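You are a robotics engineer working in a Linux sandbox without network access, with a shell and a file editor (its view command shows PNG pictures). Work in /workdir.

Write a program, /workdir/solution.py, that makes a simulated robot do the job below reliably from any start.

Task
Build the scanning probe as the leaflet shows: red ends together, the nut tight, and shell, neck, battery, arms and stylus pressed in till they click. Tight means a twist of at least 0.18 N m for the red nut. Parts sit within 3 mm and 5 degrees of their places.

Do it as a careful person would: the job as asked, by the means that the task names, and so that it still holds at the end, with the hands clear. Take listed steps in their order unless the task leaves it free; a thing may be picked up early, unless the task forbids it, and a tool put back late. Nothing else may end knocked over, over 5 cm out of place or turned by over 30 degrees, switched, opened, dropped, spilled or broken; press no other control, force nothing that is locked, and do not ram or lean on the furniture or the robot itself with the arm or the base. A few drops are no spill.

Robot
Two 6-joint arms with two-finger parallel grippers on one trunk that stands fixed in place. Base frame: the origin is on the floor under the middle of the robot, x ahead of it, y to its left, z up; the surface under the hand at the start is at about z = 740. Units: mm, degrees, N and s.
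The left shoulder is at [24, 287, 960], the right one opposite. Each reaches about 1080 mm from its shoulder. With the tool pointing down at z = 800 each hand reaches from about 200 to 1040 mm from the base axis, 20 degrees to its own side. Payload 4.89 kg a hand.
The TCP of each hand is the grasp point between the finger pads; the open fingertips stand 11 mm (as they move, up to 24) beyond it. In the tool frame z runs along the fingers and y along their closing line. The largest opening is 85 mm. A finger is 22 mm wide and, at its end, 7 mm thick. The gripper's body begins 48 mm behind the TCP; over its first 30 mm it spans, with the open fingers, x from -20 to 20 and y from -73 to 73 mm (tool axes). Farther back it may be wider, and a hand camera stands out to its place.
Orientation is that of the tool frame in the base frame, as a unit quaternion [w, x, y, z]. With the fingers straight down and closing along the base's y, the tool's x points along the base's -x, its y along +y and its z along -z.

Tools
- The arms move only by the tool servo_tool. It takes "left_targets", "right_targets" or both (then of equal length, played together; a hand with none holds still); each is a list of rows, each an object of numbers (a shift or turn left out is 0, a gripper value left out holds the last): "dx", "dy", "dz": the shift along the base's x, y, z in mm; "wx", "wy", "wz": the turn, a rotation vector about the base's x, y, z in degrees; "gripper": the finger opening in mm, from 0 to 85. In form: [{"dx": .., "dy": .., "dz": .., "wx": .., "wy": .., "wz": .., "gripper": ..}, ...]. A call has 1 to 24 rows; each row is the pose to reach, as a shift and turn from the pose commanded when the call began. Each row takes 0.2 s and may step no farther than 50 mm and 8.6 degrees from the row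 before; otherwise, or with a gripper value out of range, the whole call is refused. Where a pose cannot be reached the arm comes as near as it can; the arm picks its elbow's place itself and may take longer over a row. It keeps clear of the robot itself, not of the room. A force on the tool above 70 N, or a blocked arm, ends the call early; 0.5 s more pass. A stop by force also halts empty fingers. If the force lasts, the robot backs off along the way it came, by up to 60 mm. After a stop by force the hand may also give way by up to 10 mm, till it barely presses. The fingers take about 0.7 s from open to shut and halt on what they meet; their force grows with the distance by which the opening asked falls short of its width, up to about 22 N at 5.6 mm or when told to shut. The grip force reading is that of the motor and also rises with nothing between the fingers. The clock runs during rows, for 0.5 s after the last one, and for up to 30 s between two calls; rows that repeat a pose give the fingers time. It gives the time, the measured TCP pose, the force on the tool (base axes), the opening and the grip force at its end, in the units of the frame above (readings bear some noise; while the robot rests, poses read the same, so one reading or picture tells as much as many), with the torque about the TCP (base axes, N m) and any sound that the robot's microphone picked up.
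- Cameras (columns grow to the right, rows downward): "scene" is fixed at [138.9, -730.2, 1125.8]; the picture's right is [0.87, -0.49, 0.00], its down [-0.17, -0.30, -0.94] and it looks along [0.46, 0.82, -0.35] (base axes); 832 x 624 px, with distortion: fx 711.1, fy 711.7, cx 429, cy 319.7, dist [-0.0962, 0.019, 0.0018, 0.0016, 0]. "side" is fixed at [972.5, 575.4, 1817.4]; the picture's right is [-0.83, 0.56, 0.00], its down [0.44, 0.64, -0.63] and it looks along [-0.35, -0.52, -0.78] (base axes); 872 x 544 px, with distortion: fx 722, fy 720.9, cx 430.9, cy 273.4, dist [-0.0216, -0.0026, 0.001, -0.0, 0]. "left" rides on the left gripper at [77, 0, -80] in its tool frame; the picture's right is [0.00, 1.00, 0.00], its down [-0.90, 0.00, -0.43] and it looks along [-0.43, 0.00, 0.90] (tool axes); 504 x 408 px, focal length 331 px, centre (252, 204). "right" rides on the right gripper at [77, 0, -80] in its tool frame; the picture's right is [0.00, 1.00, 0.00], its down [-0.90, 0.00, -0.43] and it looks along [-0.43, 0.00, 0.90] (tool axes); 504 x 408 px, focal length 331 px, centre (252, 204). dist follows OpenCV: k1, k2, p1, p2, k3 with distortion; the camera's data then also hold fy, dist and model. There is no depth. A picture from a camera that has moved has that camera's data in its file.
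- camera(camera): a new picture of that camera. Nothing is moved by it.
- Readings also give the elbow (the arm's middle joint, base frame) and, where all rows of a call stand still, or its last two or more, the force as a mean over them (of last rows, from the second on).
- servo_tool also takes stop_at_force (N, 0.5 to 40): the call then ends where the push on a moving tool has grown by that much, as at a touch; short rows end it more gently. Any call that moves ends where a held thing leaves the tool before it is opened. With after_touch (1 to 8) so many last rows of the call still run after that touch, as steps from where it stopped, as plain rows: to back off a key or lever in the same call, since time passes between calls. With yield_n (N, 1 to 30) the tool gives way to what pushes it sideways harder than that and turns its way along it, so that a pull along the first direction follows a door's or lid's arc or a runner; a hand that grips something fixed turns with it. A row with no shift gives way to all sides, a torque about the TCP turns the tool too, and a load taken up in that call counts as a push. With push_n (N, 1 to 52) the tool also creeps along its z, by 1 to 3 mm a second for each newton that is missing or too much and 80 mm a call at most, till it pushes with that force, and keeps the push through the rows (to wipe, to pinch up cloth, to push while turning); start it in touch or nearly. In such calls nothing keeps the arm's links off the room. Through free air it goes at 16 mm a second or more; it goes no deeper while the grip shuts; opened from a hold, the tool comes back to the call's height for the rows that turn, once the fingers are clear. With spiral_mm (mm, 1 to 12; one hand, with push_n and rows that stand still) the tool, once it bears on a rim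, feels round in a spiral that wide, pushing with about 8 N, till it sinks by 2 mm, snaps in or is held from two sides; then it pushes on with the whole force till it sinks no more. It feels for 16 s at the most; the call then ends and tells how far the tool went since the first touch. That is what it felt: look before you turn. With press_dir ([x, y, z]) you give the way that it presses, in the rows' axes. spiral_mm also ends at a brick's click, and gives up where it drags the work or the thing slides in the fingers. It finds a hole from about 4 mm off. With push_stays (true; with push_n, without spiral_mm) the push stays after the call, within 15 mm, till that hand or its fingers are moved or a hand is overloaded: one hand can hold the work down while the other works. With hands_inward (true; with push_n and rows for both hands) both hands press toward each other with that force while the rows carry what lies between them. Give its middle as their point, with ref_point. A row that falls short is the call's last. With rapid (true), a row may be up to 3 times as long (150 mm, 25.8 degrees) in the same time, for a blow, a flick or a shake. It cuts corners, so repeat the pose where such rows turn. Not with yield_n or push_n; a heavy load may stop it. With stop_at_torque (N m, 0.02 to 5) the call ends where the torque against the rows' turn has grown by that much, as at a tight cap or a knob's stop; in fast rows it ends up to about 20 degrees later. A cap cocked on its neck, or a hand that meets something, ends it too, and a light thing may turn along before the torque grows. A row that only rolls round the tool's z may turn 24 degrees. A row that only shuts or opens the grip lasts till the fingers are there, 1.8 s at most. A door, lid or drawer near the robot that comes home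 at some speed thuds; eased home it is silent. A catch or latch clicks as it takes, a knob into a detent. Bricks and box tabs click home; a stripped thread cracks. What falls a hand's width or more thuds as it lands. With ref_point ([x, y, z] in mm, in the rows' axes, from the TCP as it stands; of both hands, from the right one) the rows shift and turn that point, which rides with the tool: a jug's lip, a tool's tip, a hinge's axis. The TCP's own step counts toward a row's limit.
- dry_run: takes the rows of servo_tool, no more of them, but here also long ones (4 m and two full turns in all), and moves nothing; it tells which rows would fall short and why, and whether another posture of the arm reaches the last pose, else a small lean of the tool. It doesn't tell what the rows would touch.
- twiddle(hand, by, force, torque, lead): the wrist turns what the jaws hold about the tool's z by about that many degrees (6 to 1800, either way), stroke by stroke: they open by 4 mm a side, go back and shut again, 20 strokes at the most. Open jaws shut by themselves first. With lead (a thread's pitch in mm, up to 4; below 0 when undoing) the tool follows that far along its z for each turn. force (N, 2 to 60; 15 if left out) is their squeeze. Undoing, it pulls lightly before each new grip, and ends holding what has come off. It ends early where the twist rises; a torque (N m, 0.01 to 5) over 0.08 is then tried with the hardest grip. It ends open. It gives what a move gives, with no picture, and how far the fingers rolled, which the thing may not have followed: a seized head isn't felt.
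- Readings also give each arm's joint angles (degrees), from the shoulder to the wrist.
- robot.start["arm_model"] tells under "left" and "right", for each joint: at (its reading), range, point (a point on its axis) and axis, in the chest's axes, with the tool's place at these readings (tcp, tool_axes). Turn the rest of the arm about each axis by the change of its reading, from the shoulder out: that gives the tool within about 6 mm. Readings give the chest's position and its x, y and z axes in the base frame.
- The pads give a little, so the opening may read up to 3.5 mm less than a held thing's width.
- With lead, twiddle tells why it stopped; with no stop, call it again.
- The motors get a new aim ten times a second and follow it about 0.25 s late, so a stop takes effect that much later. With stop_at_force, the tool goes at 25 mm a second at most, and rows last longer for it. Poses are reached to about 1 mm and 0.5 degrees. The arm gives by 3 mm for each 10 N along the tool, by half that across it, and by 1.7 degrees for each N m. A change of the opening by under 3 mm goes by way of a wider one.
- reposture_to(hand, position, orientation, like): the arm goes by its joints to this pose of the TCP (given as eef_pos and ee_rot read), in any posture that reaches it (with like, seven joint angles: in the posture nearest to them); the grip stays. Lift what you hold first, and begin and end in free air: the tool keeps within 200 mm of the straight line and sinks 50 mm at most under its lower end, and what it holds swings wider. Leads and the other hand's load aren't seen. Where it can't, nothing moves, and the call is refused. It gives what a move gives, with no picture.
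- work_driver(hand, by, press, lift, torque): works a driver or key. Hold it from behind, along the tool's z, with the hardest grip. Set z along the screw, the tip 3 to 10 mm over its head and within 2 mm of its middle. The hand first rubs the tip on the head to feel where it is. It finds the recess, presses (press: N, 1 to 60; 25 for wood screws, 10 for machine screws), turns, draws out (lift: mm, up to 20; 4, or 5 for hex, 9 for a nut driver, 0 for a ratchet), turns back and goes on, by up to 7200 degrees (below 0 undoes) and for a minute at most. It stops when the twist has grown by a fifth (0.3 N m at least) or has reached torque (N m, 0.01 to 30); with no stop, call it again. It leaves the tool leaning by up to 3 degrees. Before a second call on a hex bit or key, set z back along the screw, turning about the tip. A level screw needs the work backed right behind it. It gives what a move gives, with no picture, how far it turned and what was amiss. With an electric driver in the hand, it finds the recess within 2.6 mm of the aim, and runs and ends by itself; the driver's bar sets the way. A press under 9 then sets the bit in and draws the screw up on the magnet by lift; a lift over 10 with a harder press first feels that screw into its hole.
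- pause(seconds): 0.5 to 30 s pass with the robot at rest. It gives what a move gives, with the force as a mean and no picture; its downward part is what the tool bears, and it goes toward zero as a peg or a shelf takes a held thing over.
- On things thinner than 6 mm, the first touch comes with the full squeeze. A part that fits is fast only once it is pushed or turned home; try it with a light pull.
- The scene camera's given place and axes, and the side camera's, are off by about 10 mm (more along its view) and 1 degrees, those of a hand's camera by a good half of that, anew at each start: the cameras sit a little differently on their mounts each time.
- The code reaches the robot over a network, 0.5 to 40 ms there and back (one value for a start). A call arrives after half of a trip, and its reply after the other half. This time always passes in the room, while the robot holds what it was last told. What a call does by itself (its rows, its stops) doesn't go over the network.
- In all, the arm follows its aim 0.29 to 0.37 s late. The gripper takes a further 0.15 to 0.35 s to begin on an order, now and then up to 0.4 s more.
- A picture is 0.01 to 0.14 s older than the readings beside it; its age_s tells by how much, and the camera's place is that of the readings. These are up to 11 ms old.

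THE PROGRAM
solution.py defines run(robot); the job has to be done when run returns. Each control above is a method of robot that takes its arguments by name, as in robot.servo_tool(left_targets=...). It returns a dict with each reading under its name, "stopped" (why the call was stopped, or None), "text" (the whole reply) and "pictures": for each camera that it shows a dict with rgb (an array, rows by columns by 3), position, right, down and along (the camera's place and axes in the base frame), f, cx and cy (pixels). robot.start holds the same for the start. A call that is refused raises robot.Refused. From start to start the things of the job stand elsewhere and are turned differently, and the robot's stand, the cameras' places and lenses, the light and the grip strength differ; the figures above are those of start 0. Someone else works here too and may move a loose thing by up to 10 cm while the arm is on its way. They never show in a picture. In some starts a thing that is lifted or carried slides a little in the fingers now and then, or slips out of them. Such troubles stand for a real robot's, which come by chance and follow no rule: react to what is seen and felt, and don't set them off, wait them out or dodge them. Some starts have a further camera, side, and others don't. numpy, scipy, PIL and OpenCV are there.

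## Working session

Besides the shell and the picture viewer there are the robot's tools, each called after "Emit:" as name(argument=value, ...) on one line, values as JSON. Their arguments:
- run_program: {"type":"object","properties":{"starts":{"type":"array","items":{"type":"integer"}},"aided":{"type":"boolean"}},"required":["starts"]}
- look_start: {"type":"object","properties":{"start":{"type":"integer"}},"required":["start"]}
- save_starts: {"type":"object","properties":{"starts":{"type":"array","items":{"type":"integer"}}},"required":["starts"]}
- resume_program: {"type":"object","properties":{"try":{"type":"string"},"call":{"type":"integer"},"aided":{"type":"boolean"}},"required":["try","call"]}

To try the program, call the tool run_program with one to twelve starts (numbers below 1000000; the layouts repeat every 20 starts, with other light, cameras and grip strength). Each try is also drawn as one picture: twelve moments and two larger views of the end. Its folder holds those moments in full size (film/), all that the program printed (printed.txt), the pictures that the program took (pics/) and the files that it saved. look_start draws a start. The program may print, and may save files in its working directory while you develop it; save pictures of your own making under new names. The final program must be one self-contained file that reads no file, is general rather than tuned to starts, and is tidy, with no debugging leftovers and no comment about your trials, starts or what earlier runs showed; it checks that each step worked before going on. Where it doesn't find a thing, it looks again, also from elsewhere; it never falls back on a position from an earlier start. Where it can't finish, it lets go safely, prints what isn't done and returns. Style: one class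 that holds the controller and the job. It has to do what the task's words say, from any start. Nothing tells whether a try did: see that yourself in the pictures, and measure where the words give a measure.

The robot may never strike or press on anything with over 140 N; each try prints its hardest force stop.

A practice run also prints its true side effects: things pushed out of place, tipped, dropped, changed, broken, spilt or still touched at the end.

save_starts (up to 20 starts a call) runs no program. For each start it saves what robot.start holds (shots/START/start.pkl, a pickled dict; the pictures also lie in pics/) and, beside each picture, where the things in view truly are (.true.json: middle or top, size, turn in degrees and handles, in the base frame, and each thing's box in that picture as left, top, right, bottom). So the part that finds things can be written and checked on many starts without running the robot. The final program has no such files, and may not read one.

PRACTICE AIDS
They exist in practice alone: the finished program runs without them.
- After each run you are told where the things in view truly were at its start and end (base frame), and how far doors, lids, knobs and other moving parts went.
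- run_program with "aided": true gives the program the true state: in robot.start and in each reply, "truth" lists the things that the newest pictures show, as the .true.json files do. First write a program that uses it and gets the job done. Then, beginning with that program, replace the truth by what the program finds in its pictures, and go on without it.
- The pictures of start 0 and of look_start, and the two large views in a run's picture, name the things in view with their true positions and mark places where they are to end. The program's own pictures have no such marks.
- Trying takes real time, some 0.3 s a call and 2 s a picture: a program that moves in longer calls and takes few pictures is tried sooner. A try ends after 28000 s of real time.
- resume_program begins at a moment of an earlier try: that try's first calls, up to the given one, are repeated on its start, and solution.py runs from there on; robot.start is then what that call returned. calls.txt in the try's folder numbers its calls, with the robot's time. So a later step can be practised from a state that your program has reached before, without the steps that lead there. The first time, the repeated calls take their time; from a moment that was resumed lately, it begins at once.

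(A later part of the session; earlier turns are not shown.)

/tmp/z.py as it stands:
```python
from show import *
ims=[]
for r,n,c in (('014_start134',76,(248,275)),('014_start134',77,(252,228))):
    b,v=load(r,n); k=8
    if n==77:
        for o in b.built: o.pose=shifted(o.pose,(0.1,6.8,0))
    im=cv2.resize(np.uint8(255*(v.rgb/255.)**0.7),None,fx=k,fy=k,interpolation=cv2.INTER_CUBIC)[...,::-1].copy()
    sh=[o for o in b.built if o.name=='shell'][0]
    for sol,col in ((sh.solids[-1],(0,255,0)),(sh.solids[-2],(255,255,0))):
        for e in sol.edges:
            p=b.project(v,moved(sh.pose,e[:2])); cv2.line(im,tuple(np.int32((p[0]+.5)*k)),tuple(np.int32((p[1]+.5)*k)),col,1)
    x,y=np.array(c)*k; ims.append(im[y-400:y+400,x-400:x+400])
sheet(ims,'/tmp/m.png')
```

View /tmp/m.png

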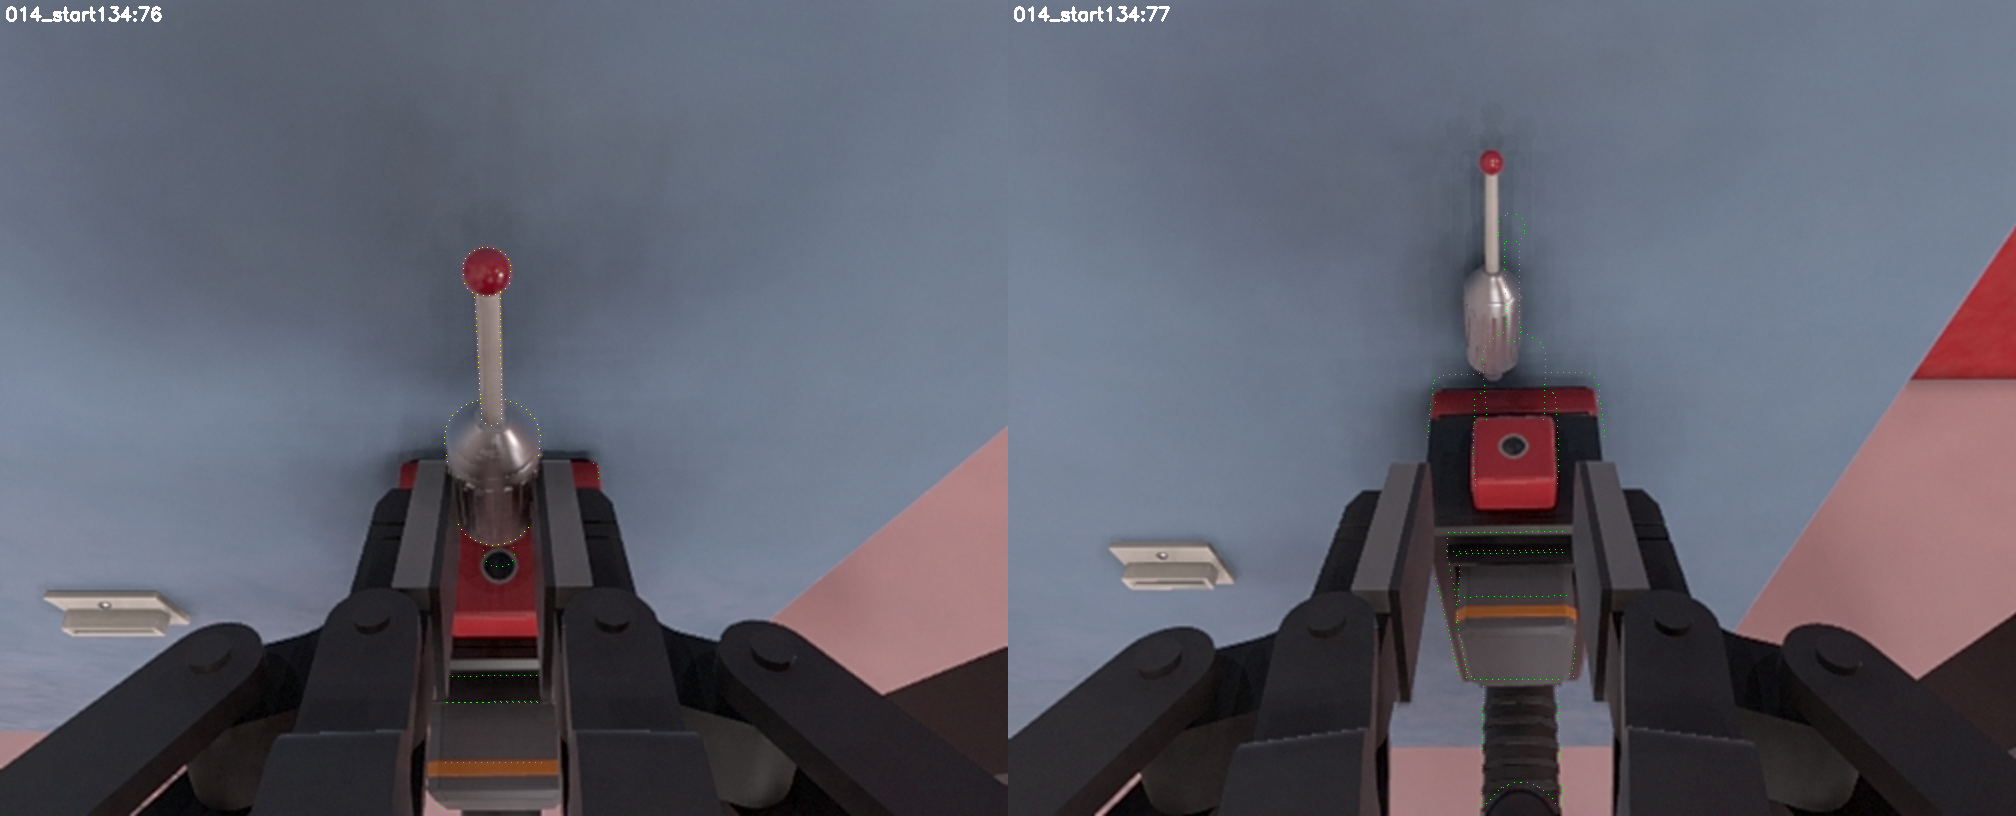

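```bash
cd /workdir/dev; cp /tmp/z.py t_z.py; python3 t_z.py; sed -n 160,180p /workdir/runs/009_start0/printed.txt | cut -c1-200
```

```text
pull depth 28.7 t 650.2 p [413.8, -38.8, 888.1] w [ 21.32 -25.24  79.62] F [0.2, -0.1, -0.1] [0.35, -0.16, -1.08] T [-0.01, -0.02, 0.0] open 14.0 22.2 
pull depth 27.9 t 651.5 p [413.5, -39.6, 889.0] w [ 21.32 -25.24  79.62] F [0.6, -0.8, -0.2] [0.02, -0.26, -0.68] T [-0.03, -0.01, 0.01] open 14.0 22.0 
pull depth 26.3 t 652.7 p [413.8, -41.2, 888.8] w [ 21.32 -25.24  79.62] F [-0.1, -1.5, -0.4] [0.01, -0.33, -0.56] T [0.05, -0.01, 0.02] open 14.0 21.6 
pull depth 25.5 t 654.0 p [413.3, -42.0, 888.9] w [ 21.31 -25.21  79.55] F [0.0, -0.3, -0.4] [0.11, -0.13, -0.3] T [0.01, -0.01, 0.0] open 14.0 21.7 
pull depth 24.3 t 655.2 p [413.0, -43.1, 889.0] w [ 21.31 -25.21  79.55] F [0.8, -0.6, 0.4] [0.04, -0.14, 0.03] T [-0.02, 0.02, -0.04] open 14.0 21.7 
   NOTE 657.6 ['heard: thud']
rotate t 674.5 p [420.6, 11.5, 915.6] w [ 0.23 -0.34  0.  ] F [-0.1, 0.4, 0.2] None T [-0.01, -0.03, 0.01] open 0.2 18.0 
rotate t 676.2 p [420.6, 11.3, 915.0] w [  0.12  -0.35 -30.27] F [-0.2, -0.9, -0.5] None T [-0.02, 0.01, -0.04] open 0.2 17.8 
rotate t 677.9 p [420.5, 11.2, 915.2] w [  0.    -0.36 -60.  ] F [0.2, 0.7, 0.0] None T [0.0, 0.01, 0.0] open 0.2 17.4 
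fit hub [420.85  10.66 864.15] [ 0.  0. -0.] -99.32
fit shell [416.1  -17.11 756.3 ] [ 0. -0. -0.] -99.26
gripped t 697.8 p [544.4, -335.7, 785.3] w [  0.23 -30.13  -0.23] F [-0.1, 0.1, -1.1] [0.11, -0.27, 0.11] T [0.01, -0.02, 0.03] open 16.1 21.9 
stylus in 0 gap -2.8 t 712.6 p [400.4, -117.8, 798.6] w [ 21.27 -24.79  78.52] F [0.2, -0.9, -0.4] None T [-0.02, 0.01, -0.03] open 16.1 21.7 
 push gap -4.1 t 713.8 p [400.1, -116.4, 798.7] w [ 21.27 -24.79  78.52] F [-0.4, 0.0, -0.6] [0.21, 0.01, -0.53] T [-0.01, 0.02, 0.01] open 16.1 21.9 
 push gap -5.0 t 715.1 p [400.7, -115.6, 798.5] w [ 21.27 -24.79  78.52] F [0.0, 0.7, 0.4] [-0.03, 0.3, -0.3] T [0.02, -0.04, 0.03] open 16.1 21.6 
 push gap -6.4 t 716.4 p [400.3, -114.1, 798.4] w [ 21.27 -24.79  78.52] F [0.2, -0.5, -0.4] [-0.03, 0.07, -0.34] T [0.0, -0.04, -0.01] open 16.1 21.4 
 push gap -7.3 t 717.6 p [400.7, -113.3, 798.1] w [ 21.27 -24.79  78.52] F [-0.2, 0.0, -1.0] [-0.35, 0.08, -0.45] T [0.03, 0.01, -0.01] open 16.1 21.9 
 push gap -8.2 t 718.9 p [401.2, -112.5, 798.0] w [ 21.27 -24.79  78.52] F [0.7, 0.1, 0.0] [0.21, 0.07, -0.46] T [-0.02, -0.04, 0.01] open 16.1 21.4 
 push gap -9.8 t 720.1 p [400.8, -110.8, 798.0] w [ 21.27 -24.79  78.52] F [0.3, -0.2, -0.6] [0.01, 0.17, -0.3] T [-0.02, 0.01, -0.01] open 16.1 22.1 
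 push gap -11.5 t 721.4 p [401.9, -109.2, 798.2] w [ 21.27 -24.79  78.52] F [-0.1, -0.7, -1.0] [-0.15, 0.06, -0.48] T [0.02, 0.02, -0.04] open 16.1 22.1 
 push gap -12.9 t 722.7 p [401.5, -107.7, 797.9] w [ 21.27 -24.79  78.52] F [0.9, 0.7, -1.2] [0.32, -0.05, -0.17] T [-0.01, 0.01, -0.02] open 16.1 21.5 
```

View /tmp/m.png

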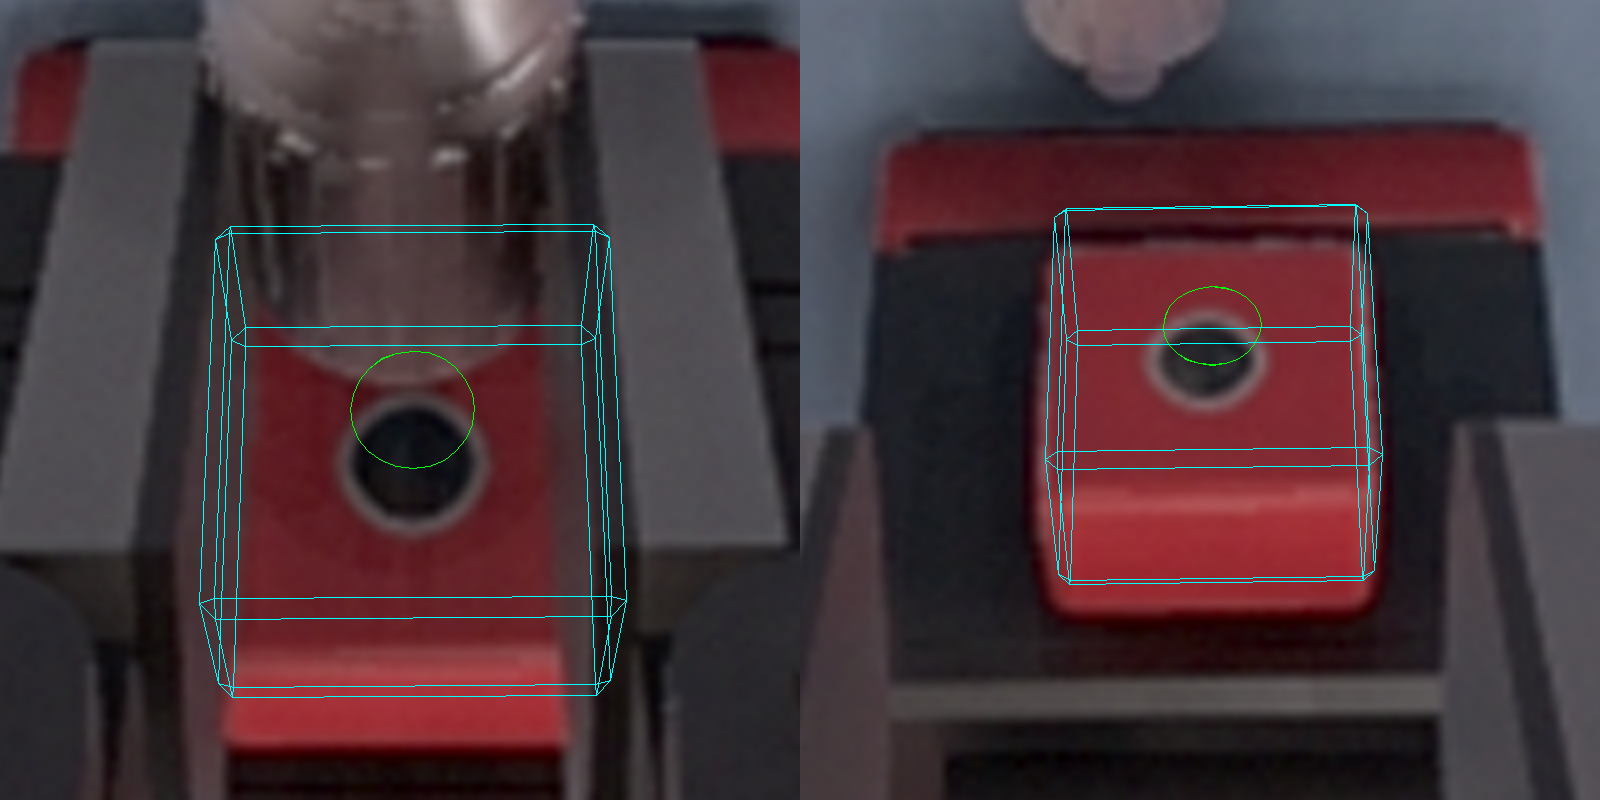

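```bash
cd /workdir/runs/014_start135; grep -n "heard\|^ *[0-9.]* *!\|TRUTH" log.txt | cut -c1-220 | head -30; echo; awk '/> install nut/{f=1} f' log.txt | cut -c1-210 | head -40
```

```text
6:   5.9     TRUTH probe stylus [ 584. -236.  764.] -90.0 tilt 90
7:   5.9     TRUTH target arm [702. -55. 763.] -90.0 tilt 90
8:   5.9     TRUTH target arm [ 702. -105.  763.] -90.0 tilt 90
9:   5.9     TRUTH target arm [ 702. -156.  763.] -90.0 tilt 90
10:   5.9     TRUTH target arm [ 702. -206.  763.] -90.0 tilt 90
92: 111.8     TRUTH scanner base [440. 150. 755.] -90.0 tilt 0
115: 133.0      TRUTH laser module [441. 194. 799.] -83.0 tilt 0
132: 142.5     TRUTH laser module [441. 193. 776.] -83.0 tilt 0
159: 163.3      TRUTH circuit board [441. 149. 801.] -90.0 tilt 0
176: 173.8     TRUTH circuit board [440. 150. 777.] -90.0 tilt 0
203: 198.4      TRUTH camera module [441. 108. 798.] -90.0 tilt 0
221: 210.0     TRUTH camera module [440. 108. 776.] -90.0 tilt 0
247: 238.3      TRUTH scanner shell [510. 142. 835.] -90.0 tilt 0
259: 250.2      . l  [439.8 149.6 790.3] [  0.   -0.2 -90.6] n4 gNone err [-0.2  0.1  2. ] 0.2 F [-0.3  3.2  3.1] T [0.05, 0.05, 0.11] w 55.7 {'stop_at_force': np.float64(8.17004959460991)} heard: snap
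267: 254.3     TRUTH scanner shell [440. 142. 782.] -91.0 tilt 0
290: 276.0      TRUTH scanner neck [440. 183. 873.] -91.0 tilt 0
302: 286.1      . l  [439.4 182.  890.3] [-0.2 -0.  -0.3] n3 gNone err [ 0.3 -0.1  2.7] 0.1 F [ 0.1 -0.7  5.3] T [-0.02, 0.01, -0.02] w 11.0 {'stop_at_force': np.float64(6.649971516931318)} heard: snap
310: 290.1     TRUTH scanner neck [440. 182. 849.] -91.0 tilt 0
334: 316.9      TRUTH grey battery [439. 115. 834.] 89.0 tilt 0
344: 324.4      . l  [438.7 115.5 831.9] [-0.2 -0.5 89.5] n5 gNone err [-0.4 -0.5  2.1] 0.2 F [ 1.3 -1.1  4.5] T [-0.11, 0.01, -0.03] w 34.1 {'stop_at_force': np.float64(5.97025363822172)} heard: snap stopped in row 5 (l
352: 328.9     TRUTH grey battery [439. 115. 812.] 89.0 tilt 0
375: 353.7      TRUTH target hub [439. 183. 928.] 180.0 tilt 0
395: 370.1     TRUTH target hub [440. 182. 874.] 179.0 tilt 0
416: 388.1    ! install RuntimeError('the nut has slipped')
439: 407.6      TRUTH red nut [440. 182. 924.] -59.0 tilt 0
566: 686.0      ! take RuntimeError('the right hand was stopped: stopped in row 4 (right hand): the held thing left the tool; the commanded pose is now the measured one')
567: 686.0     ! pick_up RuntimeError('the right hand was stopped: stopped in row 4 (right hand): the held thing left the tool; the commanded pose is now the measured one')
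568: 686.0    ! install RuntimeError('the right hand was stopped: stopped in row 4 (right hand): the held thing left the tool; the commanded pose is now the measured one')
689: 774.1     ! pick_up RuntimeError("the arm can't be picked up")
690: 774.1    ! install RuntimeError("the arm can't be picked up")

 370.1   > install nut
 370.1    > pick_up nut
 370.1     plan nut left 28.7 [646.2 146.2 740. ] y-19.5 [439.6 182.7 885.7] y-30.6
 375.6     . r  [ 421.5 -479.7 1019.1] [ 0.3 -0.   0.1] n19 g85 err [ 1.5  0.3 -0.9] 0.4 F [0.4 0.6 0.9] T [0.02, -0.01, -0.02] w 85.1 
 379.1     . l  [646.2 144.5 796.2] [ -0.1   0.1 -19.6] n14 g85 err [-0.  -1.7 -0.6] 0.2 F [ 0.4 -0.4  0.6] T [-0.01, -0.01, 0.01] w 85.3 
 379.1     LOOK 38 left
 379.1     refind 38 nut 0.86 [645.2 146.2 740. ] y-19.5 d [-1.  -0.4 -0. ] [-0. -0. -0.]
 379.1     > take left nut
 380.8      . l  [645.1 146.3 783.3] [ -0.2   0.1 -19.5] n4 g41 err [-0.1  0.1 -0.5] 0.3 F [-0.5 -0.4 -0.6] T [0.02, -0.01, 0.0] w 41.3 
 382.7      . l  [645.4 145.2 767.2] [ -0.2   0.1 -19.5] n6 gNone err [ 0.2 -1.  -0.3] 0.3 F [ 0.1  0.2 -0.1] T [-0.01, 0.03, 0.0] w 41.3 {'stop_at_force': 8}
 384.2      . l  [645.4 145.1 767.2] [  0.3   0.1 -19.5] n1 g0 err [ 0.2 -1.1 -0.3] 0.3 F [0.4 0.1 0.1] T [0.01, 0.01, -0.01] w 26.8 
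 385.9      . l  [645.5 146.2 783.2] [  0.3   0.1 -19.5] n5 gNone err [0.3 0.  0.7] 0.3 F [0.2 0.2 0. ] T [0.03, 0.02, 0.02] w 26.8 {'stop_at_force': 15}
 385.9     < take True
 388.1    . l  [645.  145.5 862. ] [  0.3   0.1 -19.5] n5 gNone err [-0.2 -0.7 -0. ] 0.3 F [0.3 0.7 0.3] T [-0.01, -0.03, 0.0] w 0.0  stopped in row 5 (left hand): the held thing left the tool; the commanded po
 388.1    ! install RuntimeError('the nut has slipped')
 388.1   > free_hands 
 388.9    . l  [645.  145.5 862. ] [  0.3   0.1 -19.5] n1 g0 err [0. 0. 0.] 0.0 F [-0.1  0.2 -0.2] T [0.0, -0.03, 0.02] w 0.0 
 388.9   > install nut
 388.9    > pick_up nut
 388.9     plan nut left 28.7 [645.2 146.2 740. ] y-19.5 [439.6 182.7 885.7] y-30.6
 390.7     . l  [645.2 146.4 796.1] [ -0.1  -0.  -19.5] n5 g85 err [ 0.   0.2 -0.7] 0.1 F [ 0.1  0.  -0.3] T [0.01, 0.0, 0.0] w 85.2 
 390.7     LOOK 39 left
 390.7     refind 39 nut 0.87 [642.6 146.4 740. ] y-19.5 d [-2.5 -0.7 -0. ] [-0. -0.  0.]
 390.7     > take left nut
 392.4      . l  [642.8 146.  784.1] [ -0.1  -0.  -19.5] n4 g41 err [ 0.2 -0.4  0.3] 0.1 F [-0.7 -0.1  1. ] T [-0.03, 0.03, -0.02] w 41.2 
 394.3      . l  [642.7 146.2 768.7] [ -0.1  -0.  -19.5] n6 gNone err [ 0.1 -0.2  1.2] 0.1 F [0.1 0.  0. ] T [-0.02, 0.0, 0.01] w 41.2 {'stop_at_force': 8}
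 395.6      . l  [642.7 146.2 768.7] [ -0.1  -0.  -19.5] n1 g0 err [ 0.1 -0.2  1.2] 0.1 F [0.2 0.1 0.2] T [0.0, -0.02, 0.01] w 26.6 
 397.3      . l  [642.5 147.  783.6] [ -0.1  -0.  -19.5] n5 gNone err [-0.1  0.6  1.1] 0.1 F [-0.2  0.1 -0.3] T [-0.01, -0.02, 0.0] w 26.6 {'stop_at_force': 15}
 397.3     < take True
 399.0    . l  [643.3 145.4 862.2] [ -0.1  -0.  -19.5] n5 gNone err [ 0.7 -1.   0.1] 0.1 F [-0.5  0.2 -0.6] T [0.05, 0.02, 0.0] w 26.6 
 401.1    . l  [513.5 169.  861. ] [ -0.2   0.2 -26.3] n7 gNone err [-0.6 -0.3 -1.1] 0.3 F [-0.3  0.8  0.4] T [0.01, -0.03, -0.02] w 26.6 
 403.0    . l  [513.1 170.1 949.6] [ -0.2   0.2 -26.3] n6 gNone err [-0.9  0.9  0.8] 0.2 F [-0.2 -0.2 -0.2] T [0.03, 0.0, 0.01] w 26.6 
 404.7    . l  [439.6 182.5 949.7] [ -0.   -0.3 -30.9] n5 gNone err [-0.2 -0.1  0.9] 0.4 F [ 0.9 -0.5  0. ] T [-0.01, 0.01, 0.03] w 26.6 
 406.2    . l  [439.6 182.6 944.7] [ -0.   -0.3 -30.9] n4 gNone err [-0.2  0.   0.8] 0.4 F [ 0.6 -0.5 -1.5] T [-0.03, 0.02, -0.01] w 26.6 
 406.2    > insert left nut
 407.6     . l  [439.6 182.5 944.8] [ -0.   -0.3 -30.9] n4 gNone err [-0.2 -0.1  0.9] 0.4 F [ 0.2 -0.3  0.4] T [-0.02, -0.01, -0.05] w 26.6 
 407.6     > find_work left
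 407.6      TRUTH red nut [440. 182. 924.] -59.0 tilt 0
 407.6      LOOK 40 left
 407.6      > check_grip nut
```

```bash
cd /workdir/runs/014_start135; awk '/> install arm/{f=1} f' log.txt | cut -c1-230 | head -64 | tail -44
```

```text
 638.5      fit 45 hub 2 0.00 [470.5 151.7 863.6] y0.8 d [0. 0. 0.] [0. 0. 0.]
 638.5    > hold_work left 46 arm
 640.7     . l  [388.6 151.6 932.5] [-0.3 -0.1 -0. ] n5 gNone err [ 0.7  1.2 -0.5] 0.3 F [ 0.5 -0.1 -0.1] T [0.04, 0.02, 0.02] w 68.7 
 644.4     . l  [470.2 173.5 950.2] [  0.2  -0.2 -89.4] n15 g85 err [ 0.  -0.2  0.2] 0.3 F [-0.3  0.  -0.1] T [0.0, 0.0, 0.01] w 85.3 
 644.4     > find_work left
 644.4      LOOK 46 left shell [431.0, 151.0, 782.0] -179.0 neck [471.0, 152.0, 849.0] -179.0 hub [471.0, 151.0, 874.0] 91.0 nut [471.0, 152.0, 893.0] 133.0
 644.4      fit 46 base 7 0.76 [438.2 151.4 740. ] y-179.0 d [-0.1  0.3 -0. ] [ 0.   0.  -0.1]
 644.4      fit 46 hub 2 0.69 [470.4 152.  863.6] y1.5 d [-0.1  0.1 -0.1] [-0.  -0.   0.8]
 646.4     . l  [470.2 174.6 929.5] [ -0.2  -0.1 -88.4] n4 g60 err [ 0.4  0.6 -0.4] 0.3 F [ 0.3 -0.3  0.5] T [0.01, -0.01, -0.01] w 60.5 
 649.1     . l  [469.9 173.7 890.5] [ -0.2  -0.1 -88.4] n10 gNone err [ 0.1 -0.3  0.6] 0.3 F [-0.2  0.2 -0. ] T [0.0, 0.0, 0.01] w 60.5 {'stop_at_force': 6}
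 651.7     . l  [470.6 173.7 890.9] [ -0.1  -0.1 -88.4] n1 g0 err [ 0.8 -0.3  1. ] 0.2 F [0.3 0.2 1.4] T [-0.01, 0.01, 0.03] w 46.1 
 651.7    > pick_up arm
 651.7     plan arm right 22.0 [744.6 -51.6 763.4] y-0.5 [470.7 140.5 874.6] y91.5
 655.8     . r  [690.4 -50.5 812.6] [  0.2 -29.9  -0.4] n17 g85 err [0.9 0.6 0.3] 0.3 F [ 0.6 -0.2  0.7] T [0.01, 0.01, 0.0] w 85.4 
 655.8     LOOK 47 right shell [431.0, 151.0, 782.0] -179.0 neck [471.0, 152.0, 849.0] -179.0 hub [471.0, 151.0, 874.0] 91.0 nut [471.0, 152.0, 893.0] 133.0
 655.8     refind 47 arm 0.18 [744.6 -51.6 763.4] y-0.5 d [ 0. -0.  0.] [ 0. -0. -0.]
 655.8     > look_for 
 655.8      > let_go left 60
 657.3       . l  [470.3 173.6 890.6] [  0.1   0.4 -88.4] n1 g58.1 err [ 0.5 -0.4  0.7] 0.4 F [0.3 0.2 0.9] T [0.02, 0.03, -0.02] w 58.5 
 659.0       . l  [469.5 172.8 950.2] [  0.1   0.4 -88.4] n5 gNone err [-0.3 -1.2  0.3] 0.4 F [ 0.  -0.1  0.9] T [0.0, -0.02, 0.03] w 58.5 
 659.0      > look_round right
 662.7       . l  [ 420.1  479.9 1020.1] [ 0.1 -0.   0.1] n15 g85 err [ 0.1 -0.1  0.1] 0.2 F [ 0.6  0.7 -0.4] T [0.02, 0.0, -0.01] w 85.1 
 665.2       . r  [ 700.3  -53.1 1050.7] [ 0.1 14.  -0.3] n9 g85 err [ 0.3 -1.5  0.7] 0.4 F [-0.5 -0.5  0.4] T [-0.02, -0.01, 0.02] w 85.4 
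 665.2       LOOK 48 right shell [431.0, 151.0, 782.0] -179.0 neck [471.0, 152.0, 849.0] -179.0 hub [471.0, 151.0, 874.0] 91.0 nut [471.0, 152.0, 893.0] 133.0
 665.2      search arm 0.43 [748.1 -54.3 748.9] y0.0 up [-0. -0.  1.]
 665.2     plan arm right 4.0 [748.1 -54.3 748.9] y0.0 [470.7 140.5 874.6] y91.5
 665.2     rescue arm right 283.8 [748.1 -54.3 748.9] y0.0 up [-0. -0.  1.] -> [-0. -0.  1.]
 670.5     . r  [702.4 -53.4 803.9] [ 0.1 -0.1 90. ] n17 g85 err [ 1.3  1.  -1.4] 0.1 F [-1.6  0.4 -1.1] T [0.0, 0.02, -0.03] w 85.4 
 672.0     . r  [701.9 -53.3 796.9] [ 0.2 -0.  90. ] n4 g85 err [ 0.8  1.1 -1. ] 0.2 F [0.4 0.6 1. ] T [0.01, -0.02, -0.02] w 85.4 
 672.0     LOOK 49 right shell [431.0, 151.0, 782.0] -179.0 neck [471.0, 152.0, 849.0] -179.0 hub [471.0, 151.0, 874.0] 91.0 nut [471.0, 152.0, 893.0] 133.0
 672.0     refind 49 arm 0.30 [748.1 -54.6 748.9] y-0.4 d [-0.  -0.2  0. ] [ 0.   0.  -0.4]
 672.0     > take right arm
 673.7      . r  [701.8 -53.6 789.6] [ 0.2 -0.1 90. ] n4 g61.800000000000004 err [0.7 0.7 4.7] 0.4 F [-1.6  1.3  8.9] T [-0.01, 0.2, 0.01] w 63.3 
 674.8      . r  [702.2 -53.6 790.1] [ 0.1 -0.2 89.9] n7 gNone err [ 1.1  0.7 26.1] 0.4 F [0.2 0.1 3.1] T [0.02, 0.03, 0.0] w 61.3 {'stop_at_force': 8} stopped in row 3 (right hand): the force on the tool changed by as much as was
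 676.3      . r  [701.5 -53.4 798.7] [ 0.  -0.3 89.9] n4 gNone err [-0.7  0.2 -1.2] 0.1 F [-0.1  0.4 -0.7] T [0.0, 0.0, 0.05] w 61.8 
 676.3     < take False
 676.3     plan arm right 4.0 [748.1 -54.6 748.9] y-0.4 [470.7 140.5 874.6] y91.5
 676.3     rescue arm right 283.8 [748.1 -54.6 748.9] y-0.4 up [-0. -0.  1.] -> [-0. -0.  1.]
 677.9     . r  [700.8 -55.1 796.8] [ 0.  -0.3 89.9] n4 g85 err [-0.3 -0.8 -1.1] 0.4 F [0.2 0.5 0.9] T [0.01, -0.01, -0.02] w 85.2 
 677.9     LOOK 50 right shell [431.0, 151.0, 782.0] -179.0 neck [471.0, 152.0, 849.0] -179.0 hub [471.0, 151.0, 874.0] 91.0 nut [471.0, 152.0, 893.0] 133.0
 677.9     refind 50 arm 0.35 [747.7 -54.6 748.9] y-0.2 d [-0.4 -0.1  0. ] [0.  0.  0.1]
 677.9     > take right arm
 679.6      . r  [701.7 -54.3 789.3] [ 0.4  0.1 89.8] n4 g61.800000000000004 err [1.  0.1 4.4] 0.4 F [-2.8 -0.6 10.5] T [-0.04, 0.22, 0.02] w 63.4 
 680.7      . r  [701.6 -54.1 790.3] [ 0.1  0.1 89.9] n7 gNone err [ 0.9  0.3 26.3] 0.2 F [ 0.9 -1.3  4.5] T [0.0, 0.1, -0.04] w 61.3 {'stop_at_force': 8} stopped in row 3 (right hand): the force on the tool changed by as much as 
```

```bash
cd /workdir/dev; sed -n 1,62p /workdir/runs/014_start135/log.txt | grep -v " \. \|LOOK\|TRUTH" | cut -c1-160; K=2 python3 show.py /tmp/m.png 014_start135:47 014_start135:48
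```

```text
   0.0  > build 
   0.0   > survey 
   0.0    > look_round left
  13.8    > look_round right
  26.8    search camera 0.66 [728.2 199.7 740. ] y13.9 up [-0. -0.  1.]
  26.8    search board 0.58 [582.6 304.8 744. ] y89.9 up [0. 0. 1.]
  26.8    search shell 0.67 [701.8 349.6 740. ] y84.2 up [ 0. -0.  1.]
  26.8    search stylus 0.61 [ 627.3 -237.8  764.2] y0.5 up [-0.  0.  1.]
  26.8    search arm 0.73 [749.7 -57.5 763.4] y0.2 up [0. 0. 1.]
  26.8    search nut 0.75 [648.7 142.2 740. ] y-0.0 up [ 0. -0.  1.]
  26.8    search laser 0.71 [695.1  72.1 740. ] y0.0 up [-0.  0.  1.]
  26.8    search base 0.61 [510.5 198.  740. ] y-51.2 up [-0. -0.  1.]
  26.8    search hub 0.65 [ 396.9 -211.5  740. ] y11.3 up [-0. -0.  1.]
  26.8    search battery 0.84 [562.9  10.3 740. ] y105.0 up [-0. -0.  1.]
  26.8    search neck 0.62 [637.9   3.9 740. ] y33.4 up [0. 0. 1.]
  55.9    mount right 18 [ 2.1 -0.3  0.7] [0.45, 0.21, 0.22] med 0.2
  55.9    mount right 18 [ 2.1 -0.3  0.7] [0.44, 0.21, 0.22] med 0.21
  55.9    mount right 17 [ 2.2 -0.3  0.7] [0.44, 0.2, 0.22] med 0.2
  77.3    mount left 17 [ 6.4  0.2 12.4] [-0.3, -0.19, -0.34] med 0.35
  77.3    mount left 20 [ 6.8  0.3 13.1] [-0.29, -0.28, -0.33] med 0.23
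  77.3    mount left 20 [ 6.8  0.3 13.1] [-0.29, -0.27, -0.32] med 0.24
  77.3    refind 3 camera 0.71 [729.7 201.6 740. ] y15.2 d [ 1.9  1.5 -0. ] [-0.   0.   1.3]
  77.3    refind 3 board 0.64 [589.2 301.7 744. ] y90.0 d [-3.1 -6.6 -0. ] [ 0.  -0.   0.1]
  77.3    refind 2 shell 0.76 [703.3 351.7 740. ] y84.5 d [ 2.3 -1.3 -0. ] [ 0.  -0.   0.2]
  77.3    refind 5 stylus 0.64 [ 623.6 -235.1  764.2] y0.2 d [-3.7  2.8 -0. ] [ 0.   0.  -0.2]
  77.3    refind 6 arm 0.64 [744.6 -51.6 763.4] y-0.5 d [-2.   3.2  0. ] [ 0.   0.  -0.3]
```

View /tmp/m.png

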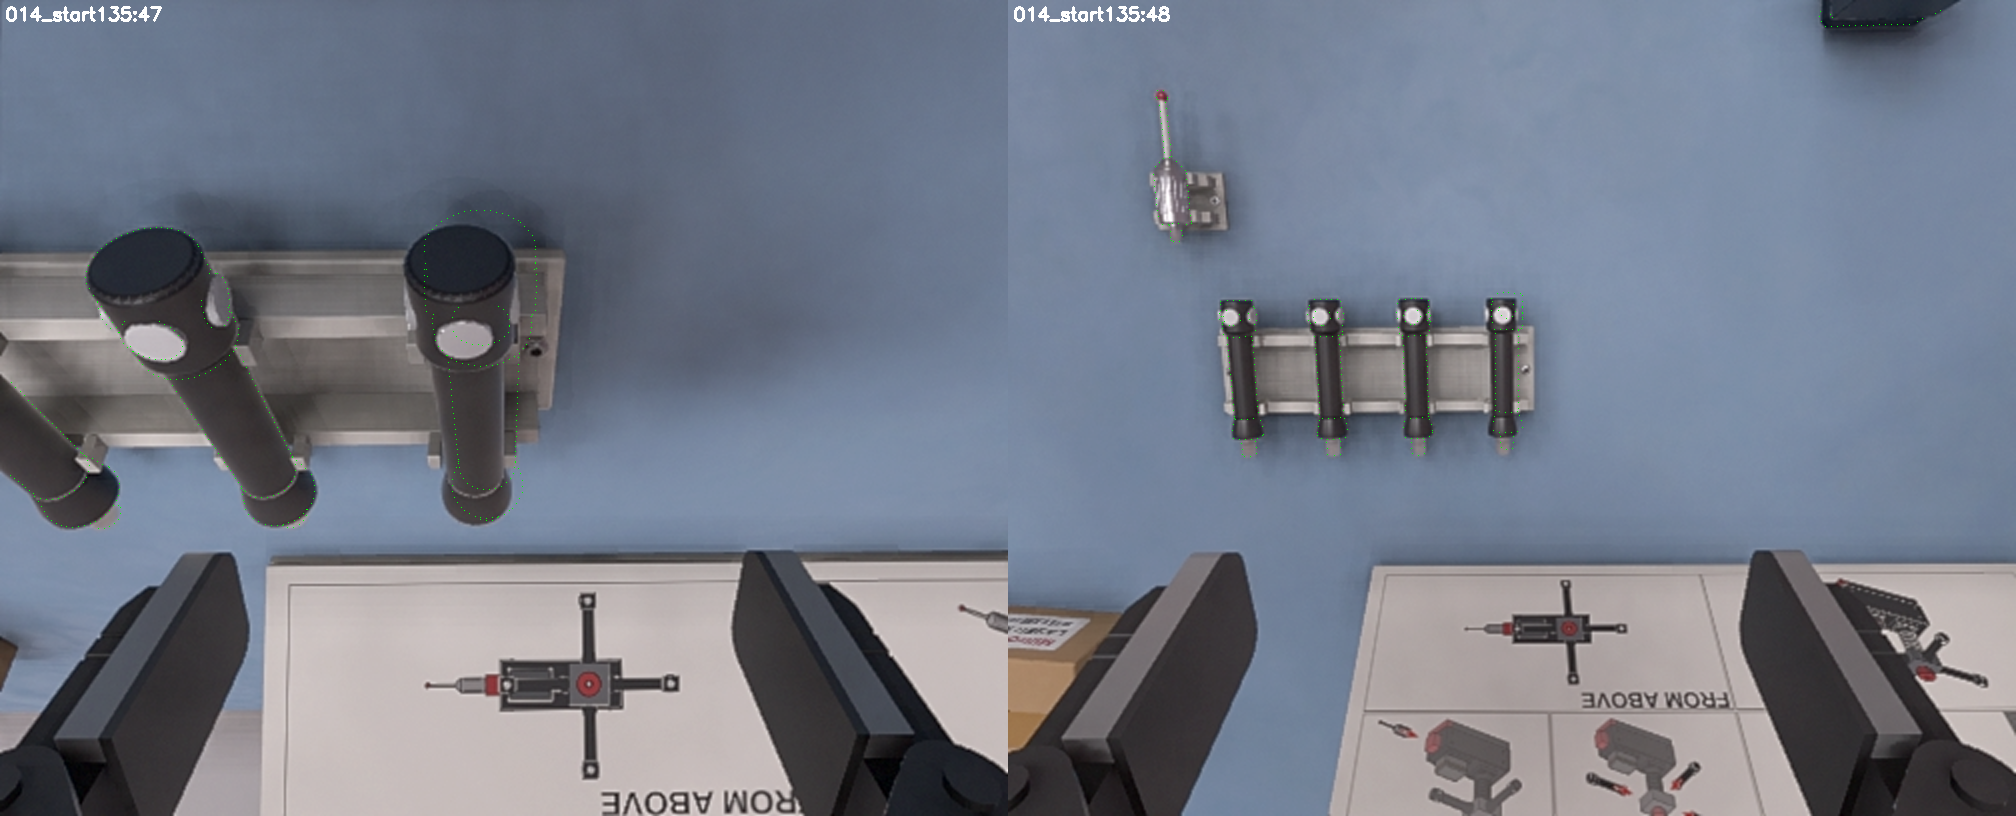

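```bash
cd /workdir/runs/014_start134; sed -n 1,125p log.txt | grep -v " \. \|LOOK\|tilt 90" | cut -c1-130 | head -48; cd ../014_start136;  grep -n "^ *[0-9.]* *!" -B3 log.txt | cut -c1-220 | head -24
```

```text
   0.0  > build 
   0.0   > survey 
   0.0    > look_round left
  13.0    > look_round right
  25.9    search camera 0.56 [ 620.2 -241.9  740. ] y15.5 up [-0.  0.  1.]
  25.9    search board 0.63 [629.7 147.6 744. ] y90.3 up [ 0. -0.  1.]
  25.9    search shell 0.66 [714.3 168.  740. ] y-88.4 up [-0.  0.  1.]
  25.9    search stylus 0.55 [ 662.5 -385.4  764.2] y0.8 up [-0. -0.  1.]
  25.9    search arm 0.70 [ 787.9 -204.3  763.4] y0.4 up [0. 0. 1.]
  25.9    search nut 0.71 [577.7  63.  740. ] y0.0 up [ 0. -0.  1.]
  25.9    search laser 0.23 [573.3  76.8 740. ] y0.0 up [-0.  0.  1.]
  25.9    ! survey RuntimeError("the laser can't be found")
  25.9   > free_hands 
  25.9   > survey 
  25.9    > look_round left
  53.7    > look_round right
  66.4    search camera 0.56 [ 617.3 -241.4  740. ] y13.5 up [0. 0. 1.]
  66.4    search board 0.63 [629.8 147.8 744. ] y90.0 up [0. 0. 1.]
  66.4    search shell 0.65 [714.7 165.3 740. ] y-88.5 up [-0.  0.  1.]
  66.4    search stylus 0.59 [ 664.5 -387.   764.2] y0.8 up [ 0. -0.  1.]
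  66.4    search arm 0.68 [ 787.8 -204.2  763.4] y0.3 up [0. 0. 1.]
  66.4    search nut 0.70 [578.   63.2 740. ] y0.0 up [ 0. -0.  1.]
  66.4    search laser 0.64 [830.  123.9 740. ] y0.0 up [-0. -0.  1.]
  66.4    search base 0.61 [718.  -88.5 740. ] y74.5 up [-0. -0.  1.]
  66.4    search hub 0.70 [579.3 -20.8 740. ] y6.0 up [ 0. -0.  1.]
  66.4    search battery 0.69 [543.2 224.4 740. ] y80.2 up [-0.  0.  1.]
  66.4    search neck 0.59 [ 398.6 -200.1  740. ] y64.3 up [-0. -0.  1.]
  98.0    mount right 13 [ 1.7  5.4 -1.6] [-0.59, 0.06, 0.35] med 0.26
  98.0    mount right 15 [ 1.8  5.4 -1.6] [-0.6, 0.03, 0.32] med 0.26
  98.0    mount right 15 [ 1.8  5.5 -1.7] [-0.59, 0.03, 0.32] med 0.26
 119.5    mount left 14 [-2.9  1.8 12.6] [-0.56, 0.29, 0.18] med 0.37
 119.5    mount left 14 [-2.3  1.8 12.8] [-0.59, 0.19, 0.15] med 0.22
 119.5    mount left 14 [-2.4  1.9 12.8] [-0.58, 0.2, 0.15] med 0.23
 119.5    refind 13 camera 0.64 [ 629.2 -238.7  740. ] y14.9 d [12.2 -0.1 -0. ] [ 0.  -0.   1.4]
 119.5    refind 15 board 0.66 [640.  152.5 744. ] y92.0 d [ 0.6 -0.3 -0. ] [ 0.  -0.  -0.3]
 119.5    refind 12 shell 0.76 [715.9 164.2 740. ] y-89.2 d [ 1.1  1.1 -0. ] [ 0.  -0.  -0.7]
 119.5    refind 14 stylus 0.59 [ 673.4 -385.1  764.2] y0.4 d [ 8.9  1.8 -0. ] [-0.  -0.  -0.3]
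 119.5    refind 15 arm 0.77 [ 797.3 -204.   763.4] y0.1 d [9.5 0.1 0. ] [-0.   0.  -0.3]
 119.5    refind 15 nut 0.72 [587.5  67.1 740. ] y-9.2 d [ 0.9  0.  -0. ] [-0. -0.  0.]
 119.5    refind 11 laser 0.68 [833.2 122.2 740. ] y0.0 d [ 3.2 -1.7 -0. ] [-0. -0.  0.]
 119.5    refind 11 base 0.84 [723.3 -83.3 740. ] y74.1 d [-0.8  0.4  0. ] [ 0.  0. -0.]
 119.5    refind 16 hub 0.75 [590.5 -18.4 740. ] y5.6 d [ 0.  -0.1  0. ] [ 0.  -0.  -0.1]
 119.5    refind 10 battery 0.80 [553.8 226.4 740. ] y79.6 d [0.2 0.  0. ] [-0.  0. -0.]
 119.5    refind 16 neck 0.65 [ 406.4 -198.4  740. ] y144.9 d [ 4.9 -6.3 -0. ] [-0.  -0.  80.6]
 119.5   > set_base 
 119.5    > choose_site base
 119.5    > pick_up base
 119.5     plan base left 31.1 [723.3 -83.3 740. ] y74.1 [470.  80. 740.] y-90.0
906-1038.9     > let_go left 60
907-1042.4      . l  [436.6 204.5 890.3] [ -0.2  -0.1 -88.9] n1 g57.8 err [-0.4  8.2  0.2] 0.3 F [ 0.3  0.2 -0.1] T [0.0, 0.01, 0.03] w 58.5 
908-1044.2      . l  [436.  205.8 950.3] [ -0.2  -0.1 -88.9] n5 gNone err [-1.   9.5  0.2] 0.3 F [0.2 0.6 0.6] T [0.0, 0.01, -0.01] w 58.5 
909:1044.2      ! let_go RuntimeError("the left hand can't reach [437. 196. 950.]")
910:1044.2     ! free_hands RuntimeError("the left hand can't reach [437. 196. 950.]")
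911:1044.2    ! withdraw RuntimeError("the left hand can't reach [437. 196. 950.]")
--
914-1044.2    > free_hands 
915-1048.7    . r  [ 421.3 -478.9 1018.5] [ 0.4  4.9 -0.9] n19 g85 err [ 1.3  1.1 -1.5] 5.0 F [1.4 0.6 0.8] T [-0.03, -0.04, 0.0] w 84.8 
916-1052.5    . l  [ 420.1  488.7 1020.8] [-0.3  0.3 -0.1] n15 g85 err [0.1 8.7 0.8] 0.5 F [ 0.1  0.4 -0.1] T [-0.03, 0.01, -0.04] w 85.6 
917:1052.5    ! withdraw RuntimeError("the left hand can't reach [ 420.  480. 1020.]")
```

```bash
cd /workdir/runs/014_start137; grep -n "heard\|^ *[0-9.]* *!" log.txt | cut -c1-40,150-260 | head -14; awk '/> install stylus/{f=1} f' log.txt | grep -v " \. " | cut -c1-200 | head -40; grep -h "< press" ../014*/log.txt | awk '{printf "%s ",$4}'
```

```text
254: 245.1      . l  [459.1  78.2 790.7]p_at_force': np.float64(7.560072587690906)} heard: snap stopped in row 4 (left hand): the force on the tool cha
298: 283.1      . l  [458.4 111.  889.9]_force': np.float64(7.669904466872568)} heard: snap
341: 322.7      . l  [457.9  43.4 832.1]_force': np.float64(8.820263849425022)} heard: snap
428: 391.7      . l  [457.9 111.4 920.2]t_force': np.float64(6.809912157664118)} heard: pop stopped in row 5 (left hand): the force on the tool changed
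454: 414.2    . l  [459.5 111.4 964.9] [ap
530: 656.9      . r  [488.4  10.9 887. ]at_force': np.float64(6.495441779816444)} heard: snap
604: 725.9      . r  [455.4 -22.8 887.3]_at_force': np.float64(5.8476121637361285)} heard: snap
679: 795.2      . r  [422.5   9.9 888.9]_force': np.float64(5.421892230190891)} heard: snap
755: 869.5      . r  [455.1  43.6 887.8]_at_force': np.float64(7.024403021893695)} heard: snap stopped in row 7 (right hand): the force on the tool cha
791: 892.7      ! find_work RuntimeError
792: 892.7     ! insert RuntimeError("th
793: 892.7    ! install RuntimeError("th
836: 941.4     ! look_for RuntimeError("
837: 941.4    ! free_hands RuntimeError(
 873.6   > install stylus
 873.6    > turn_work -90.0
 873.6    > pick_up stylus
 873.6     plan stylus right 9.5 [ 673.5 -235.5  764.2] y0.5 [454.8   1.9 777.2] y90.9
 879.9     LOOK 67 right shell [454.0, 69.0, 782.0] -89.0 neck [454.0, 109.0, 849.0] -89.0 hub [454.0, 110.0, 874.0] 91.0 nut [454.0, 109.0, 893.0] 73.0
 879.9     refind 67 stylus 0.70 [ 674.  -235.3  764.2] y0.1 d [0.5 0.2 0. ] [-0.   0.  -0.3]
 879.9     > take right stylus
 887.1     < take True
 890.8    > insert right stylus
 892.7     > find_work right
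 892.7      TRUTH probe stylus [456. -62. 776.] 1.0 tilt 90
 892.7      LOOK 68 right shell [454.0, 69.0, 782.0] -89.0 neck [454.0, 109.0, 849.0] -89.0 hub [454.0, 110.0, 874.0] 91.0 nut [454.0, 109.0, 893.0] 73.0
 892.7      > check_grip stylus
 892.7       fit 68 stylus 1 0.69 [455.8 -21.5 776.2] y90.7 d [-0.1  0.1  0.1] [ 0.1 -0.1 -0.2]
 892.7      fit 68 base 7 0.18 [453.6  77.5 740. ] y-89.1 d [0. 0. 0.] [0. 0. 0.]
 892.7      fit 68 hub 6 0.00 [453.1 109.8 863.6] y1.1 d [0. 0. 0.] [ 0. -0. -0.]
 892.7      ! find_work RuntimeError("the probe isn't where it was")
 892.7     ! insert RuntimeError("the probe isn't where it was")
 892.7    ! install RuntimeError("the probe isn't where it was")
 892.7   > free_hands 
 894.3    > free_place right
 894.3    > set_down right
 904.6     > let_go right 70
 907.6    > let_go left 60
 910.5    > look_for 
 910.5     > look_round left
 918.0      TRUTH probe stylus [ 459. -130.  748.] -79.0 tilt 90
 918.0      LOOK 69 left shell [454.0, 69.0, 782.0] -89.0 neck [454.0, 109.0, 849.0] -89.0 hub [454.0, 110.0, 874.0] 91.0 nut [454.0, 109.0, 893.0] 73.0
 918.0     search base 0.00
 918.0     > look_round left
 920.7      LOOK 70 left shell [454.0, 69.0, 782.0] -89.0 neck [454.0, 109.0, 849.0] -89.0 hub [454.0, 110.0, 874.0] 91.0 nut [454.0, 109.0, 893.0] 73.0
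 923.3      LOOK 71 left shell [454.0, 69.0, 782.0] -89.0 neck [454.0, 109.0, 849.0] -89.0 hub [454.0, 110.0, 874.0] 91.0 nut [454.0, 109.0, 893.0] 73.0
 925.8      LOOK 72 left shell [454.0, 69.0, 782.0] -89.0 neck [454.0, 109.0, 849.0] -89.0 hub [454.0, 110.0, 874.0] 91.0 nut [454.0, 109.0, 893.0] 73.0
 928.4      LOOK 73 left shell [454.0, 69.0, 782.0] -89.0 neck [454.0, 109.0, 849.0] -89.0 hub [454.0, 110.0, 874.0] 91.0 nut [454.0, 109.0, 893.0] 73.0
 928.4     search base 0.00
 928.4     > look_round right
 933.8      LOOK 74 right shell [454.0, 69.0, 782.0] -89.0 neck [454.0, 109.0, 849.0] -89.0 hub [454.0, 110.0, 874.0] 91.0 nut [454.0, 109.0, 893.0] 73.0
 936.3      LOOK 75 right shell [454.0, 69.0, 782.0] -89.0 neck [454.0, 109.0, 849.0] -89.0 hub [454.0, 110.0, 874.0] 91.0 nut [454.0, 109.0, 893.0] 73.0
 938.8      LOOK 76 right shell [454.0, 69.0, 782.0] -89.0 neck [454.0, 109.0, 849.0] -89.0 hub [454.0, 110.0, 874.0] 91.0 nut [454.0, 109.0, 893.0] 73.0
 941.4      LOOK 77 right shell [454.0, 69.0, 782.0] -89.0 neck [454.0, 109.0, 849.0] -89.0 hub [454.0, 110.0, 874.0] 91.0 nut [454.0, 109.0, 893.0] 73.0
0.46 -0.4 -0.03 0.0 -0.52 0.15 -0.16 0.15 0.27 -0.41 -0.29 0.44 0.7 0.14 -0.23 -0.12 -0.12 -0.23 0.18 -0.12 0.57 -0.17 1.04 -0.64 -0.25 -0.35 0.08 15.67 0.27 0.67 0.89 0.05 -0.18 1.35 0.02 -0.15 0.22 -0.17 -0.41 0.16 0.38 1.03 0.22 0.17 -0.97 0.22 
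```

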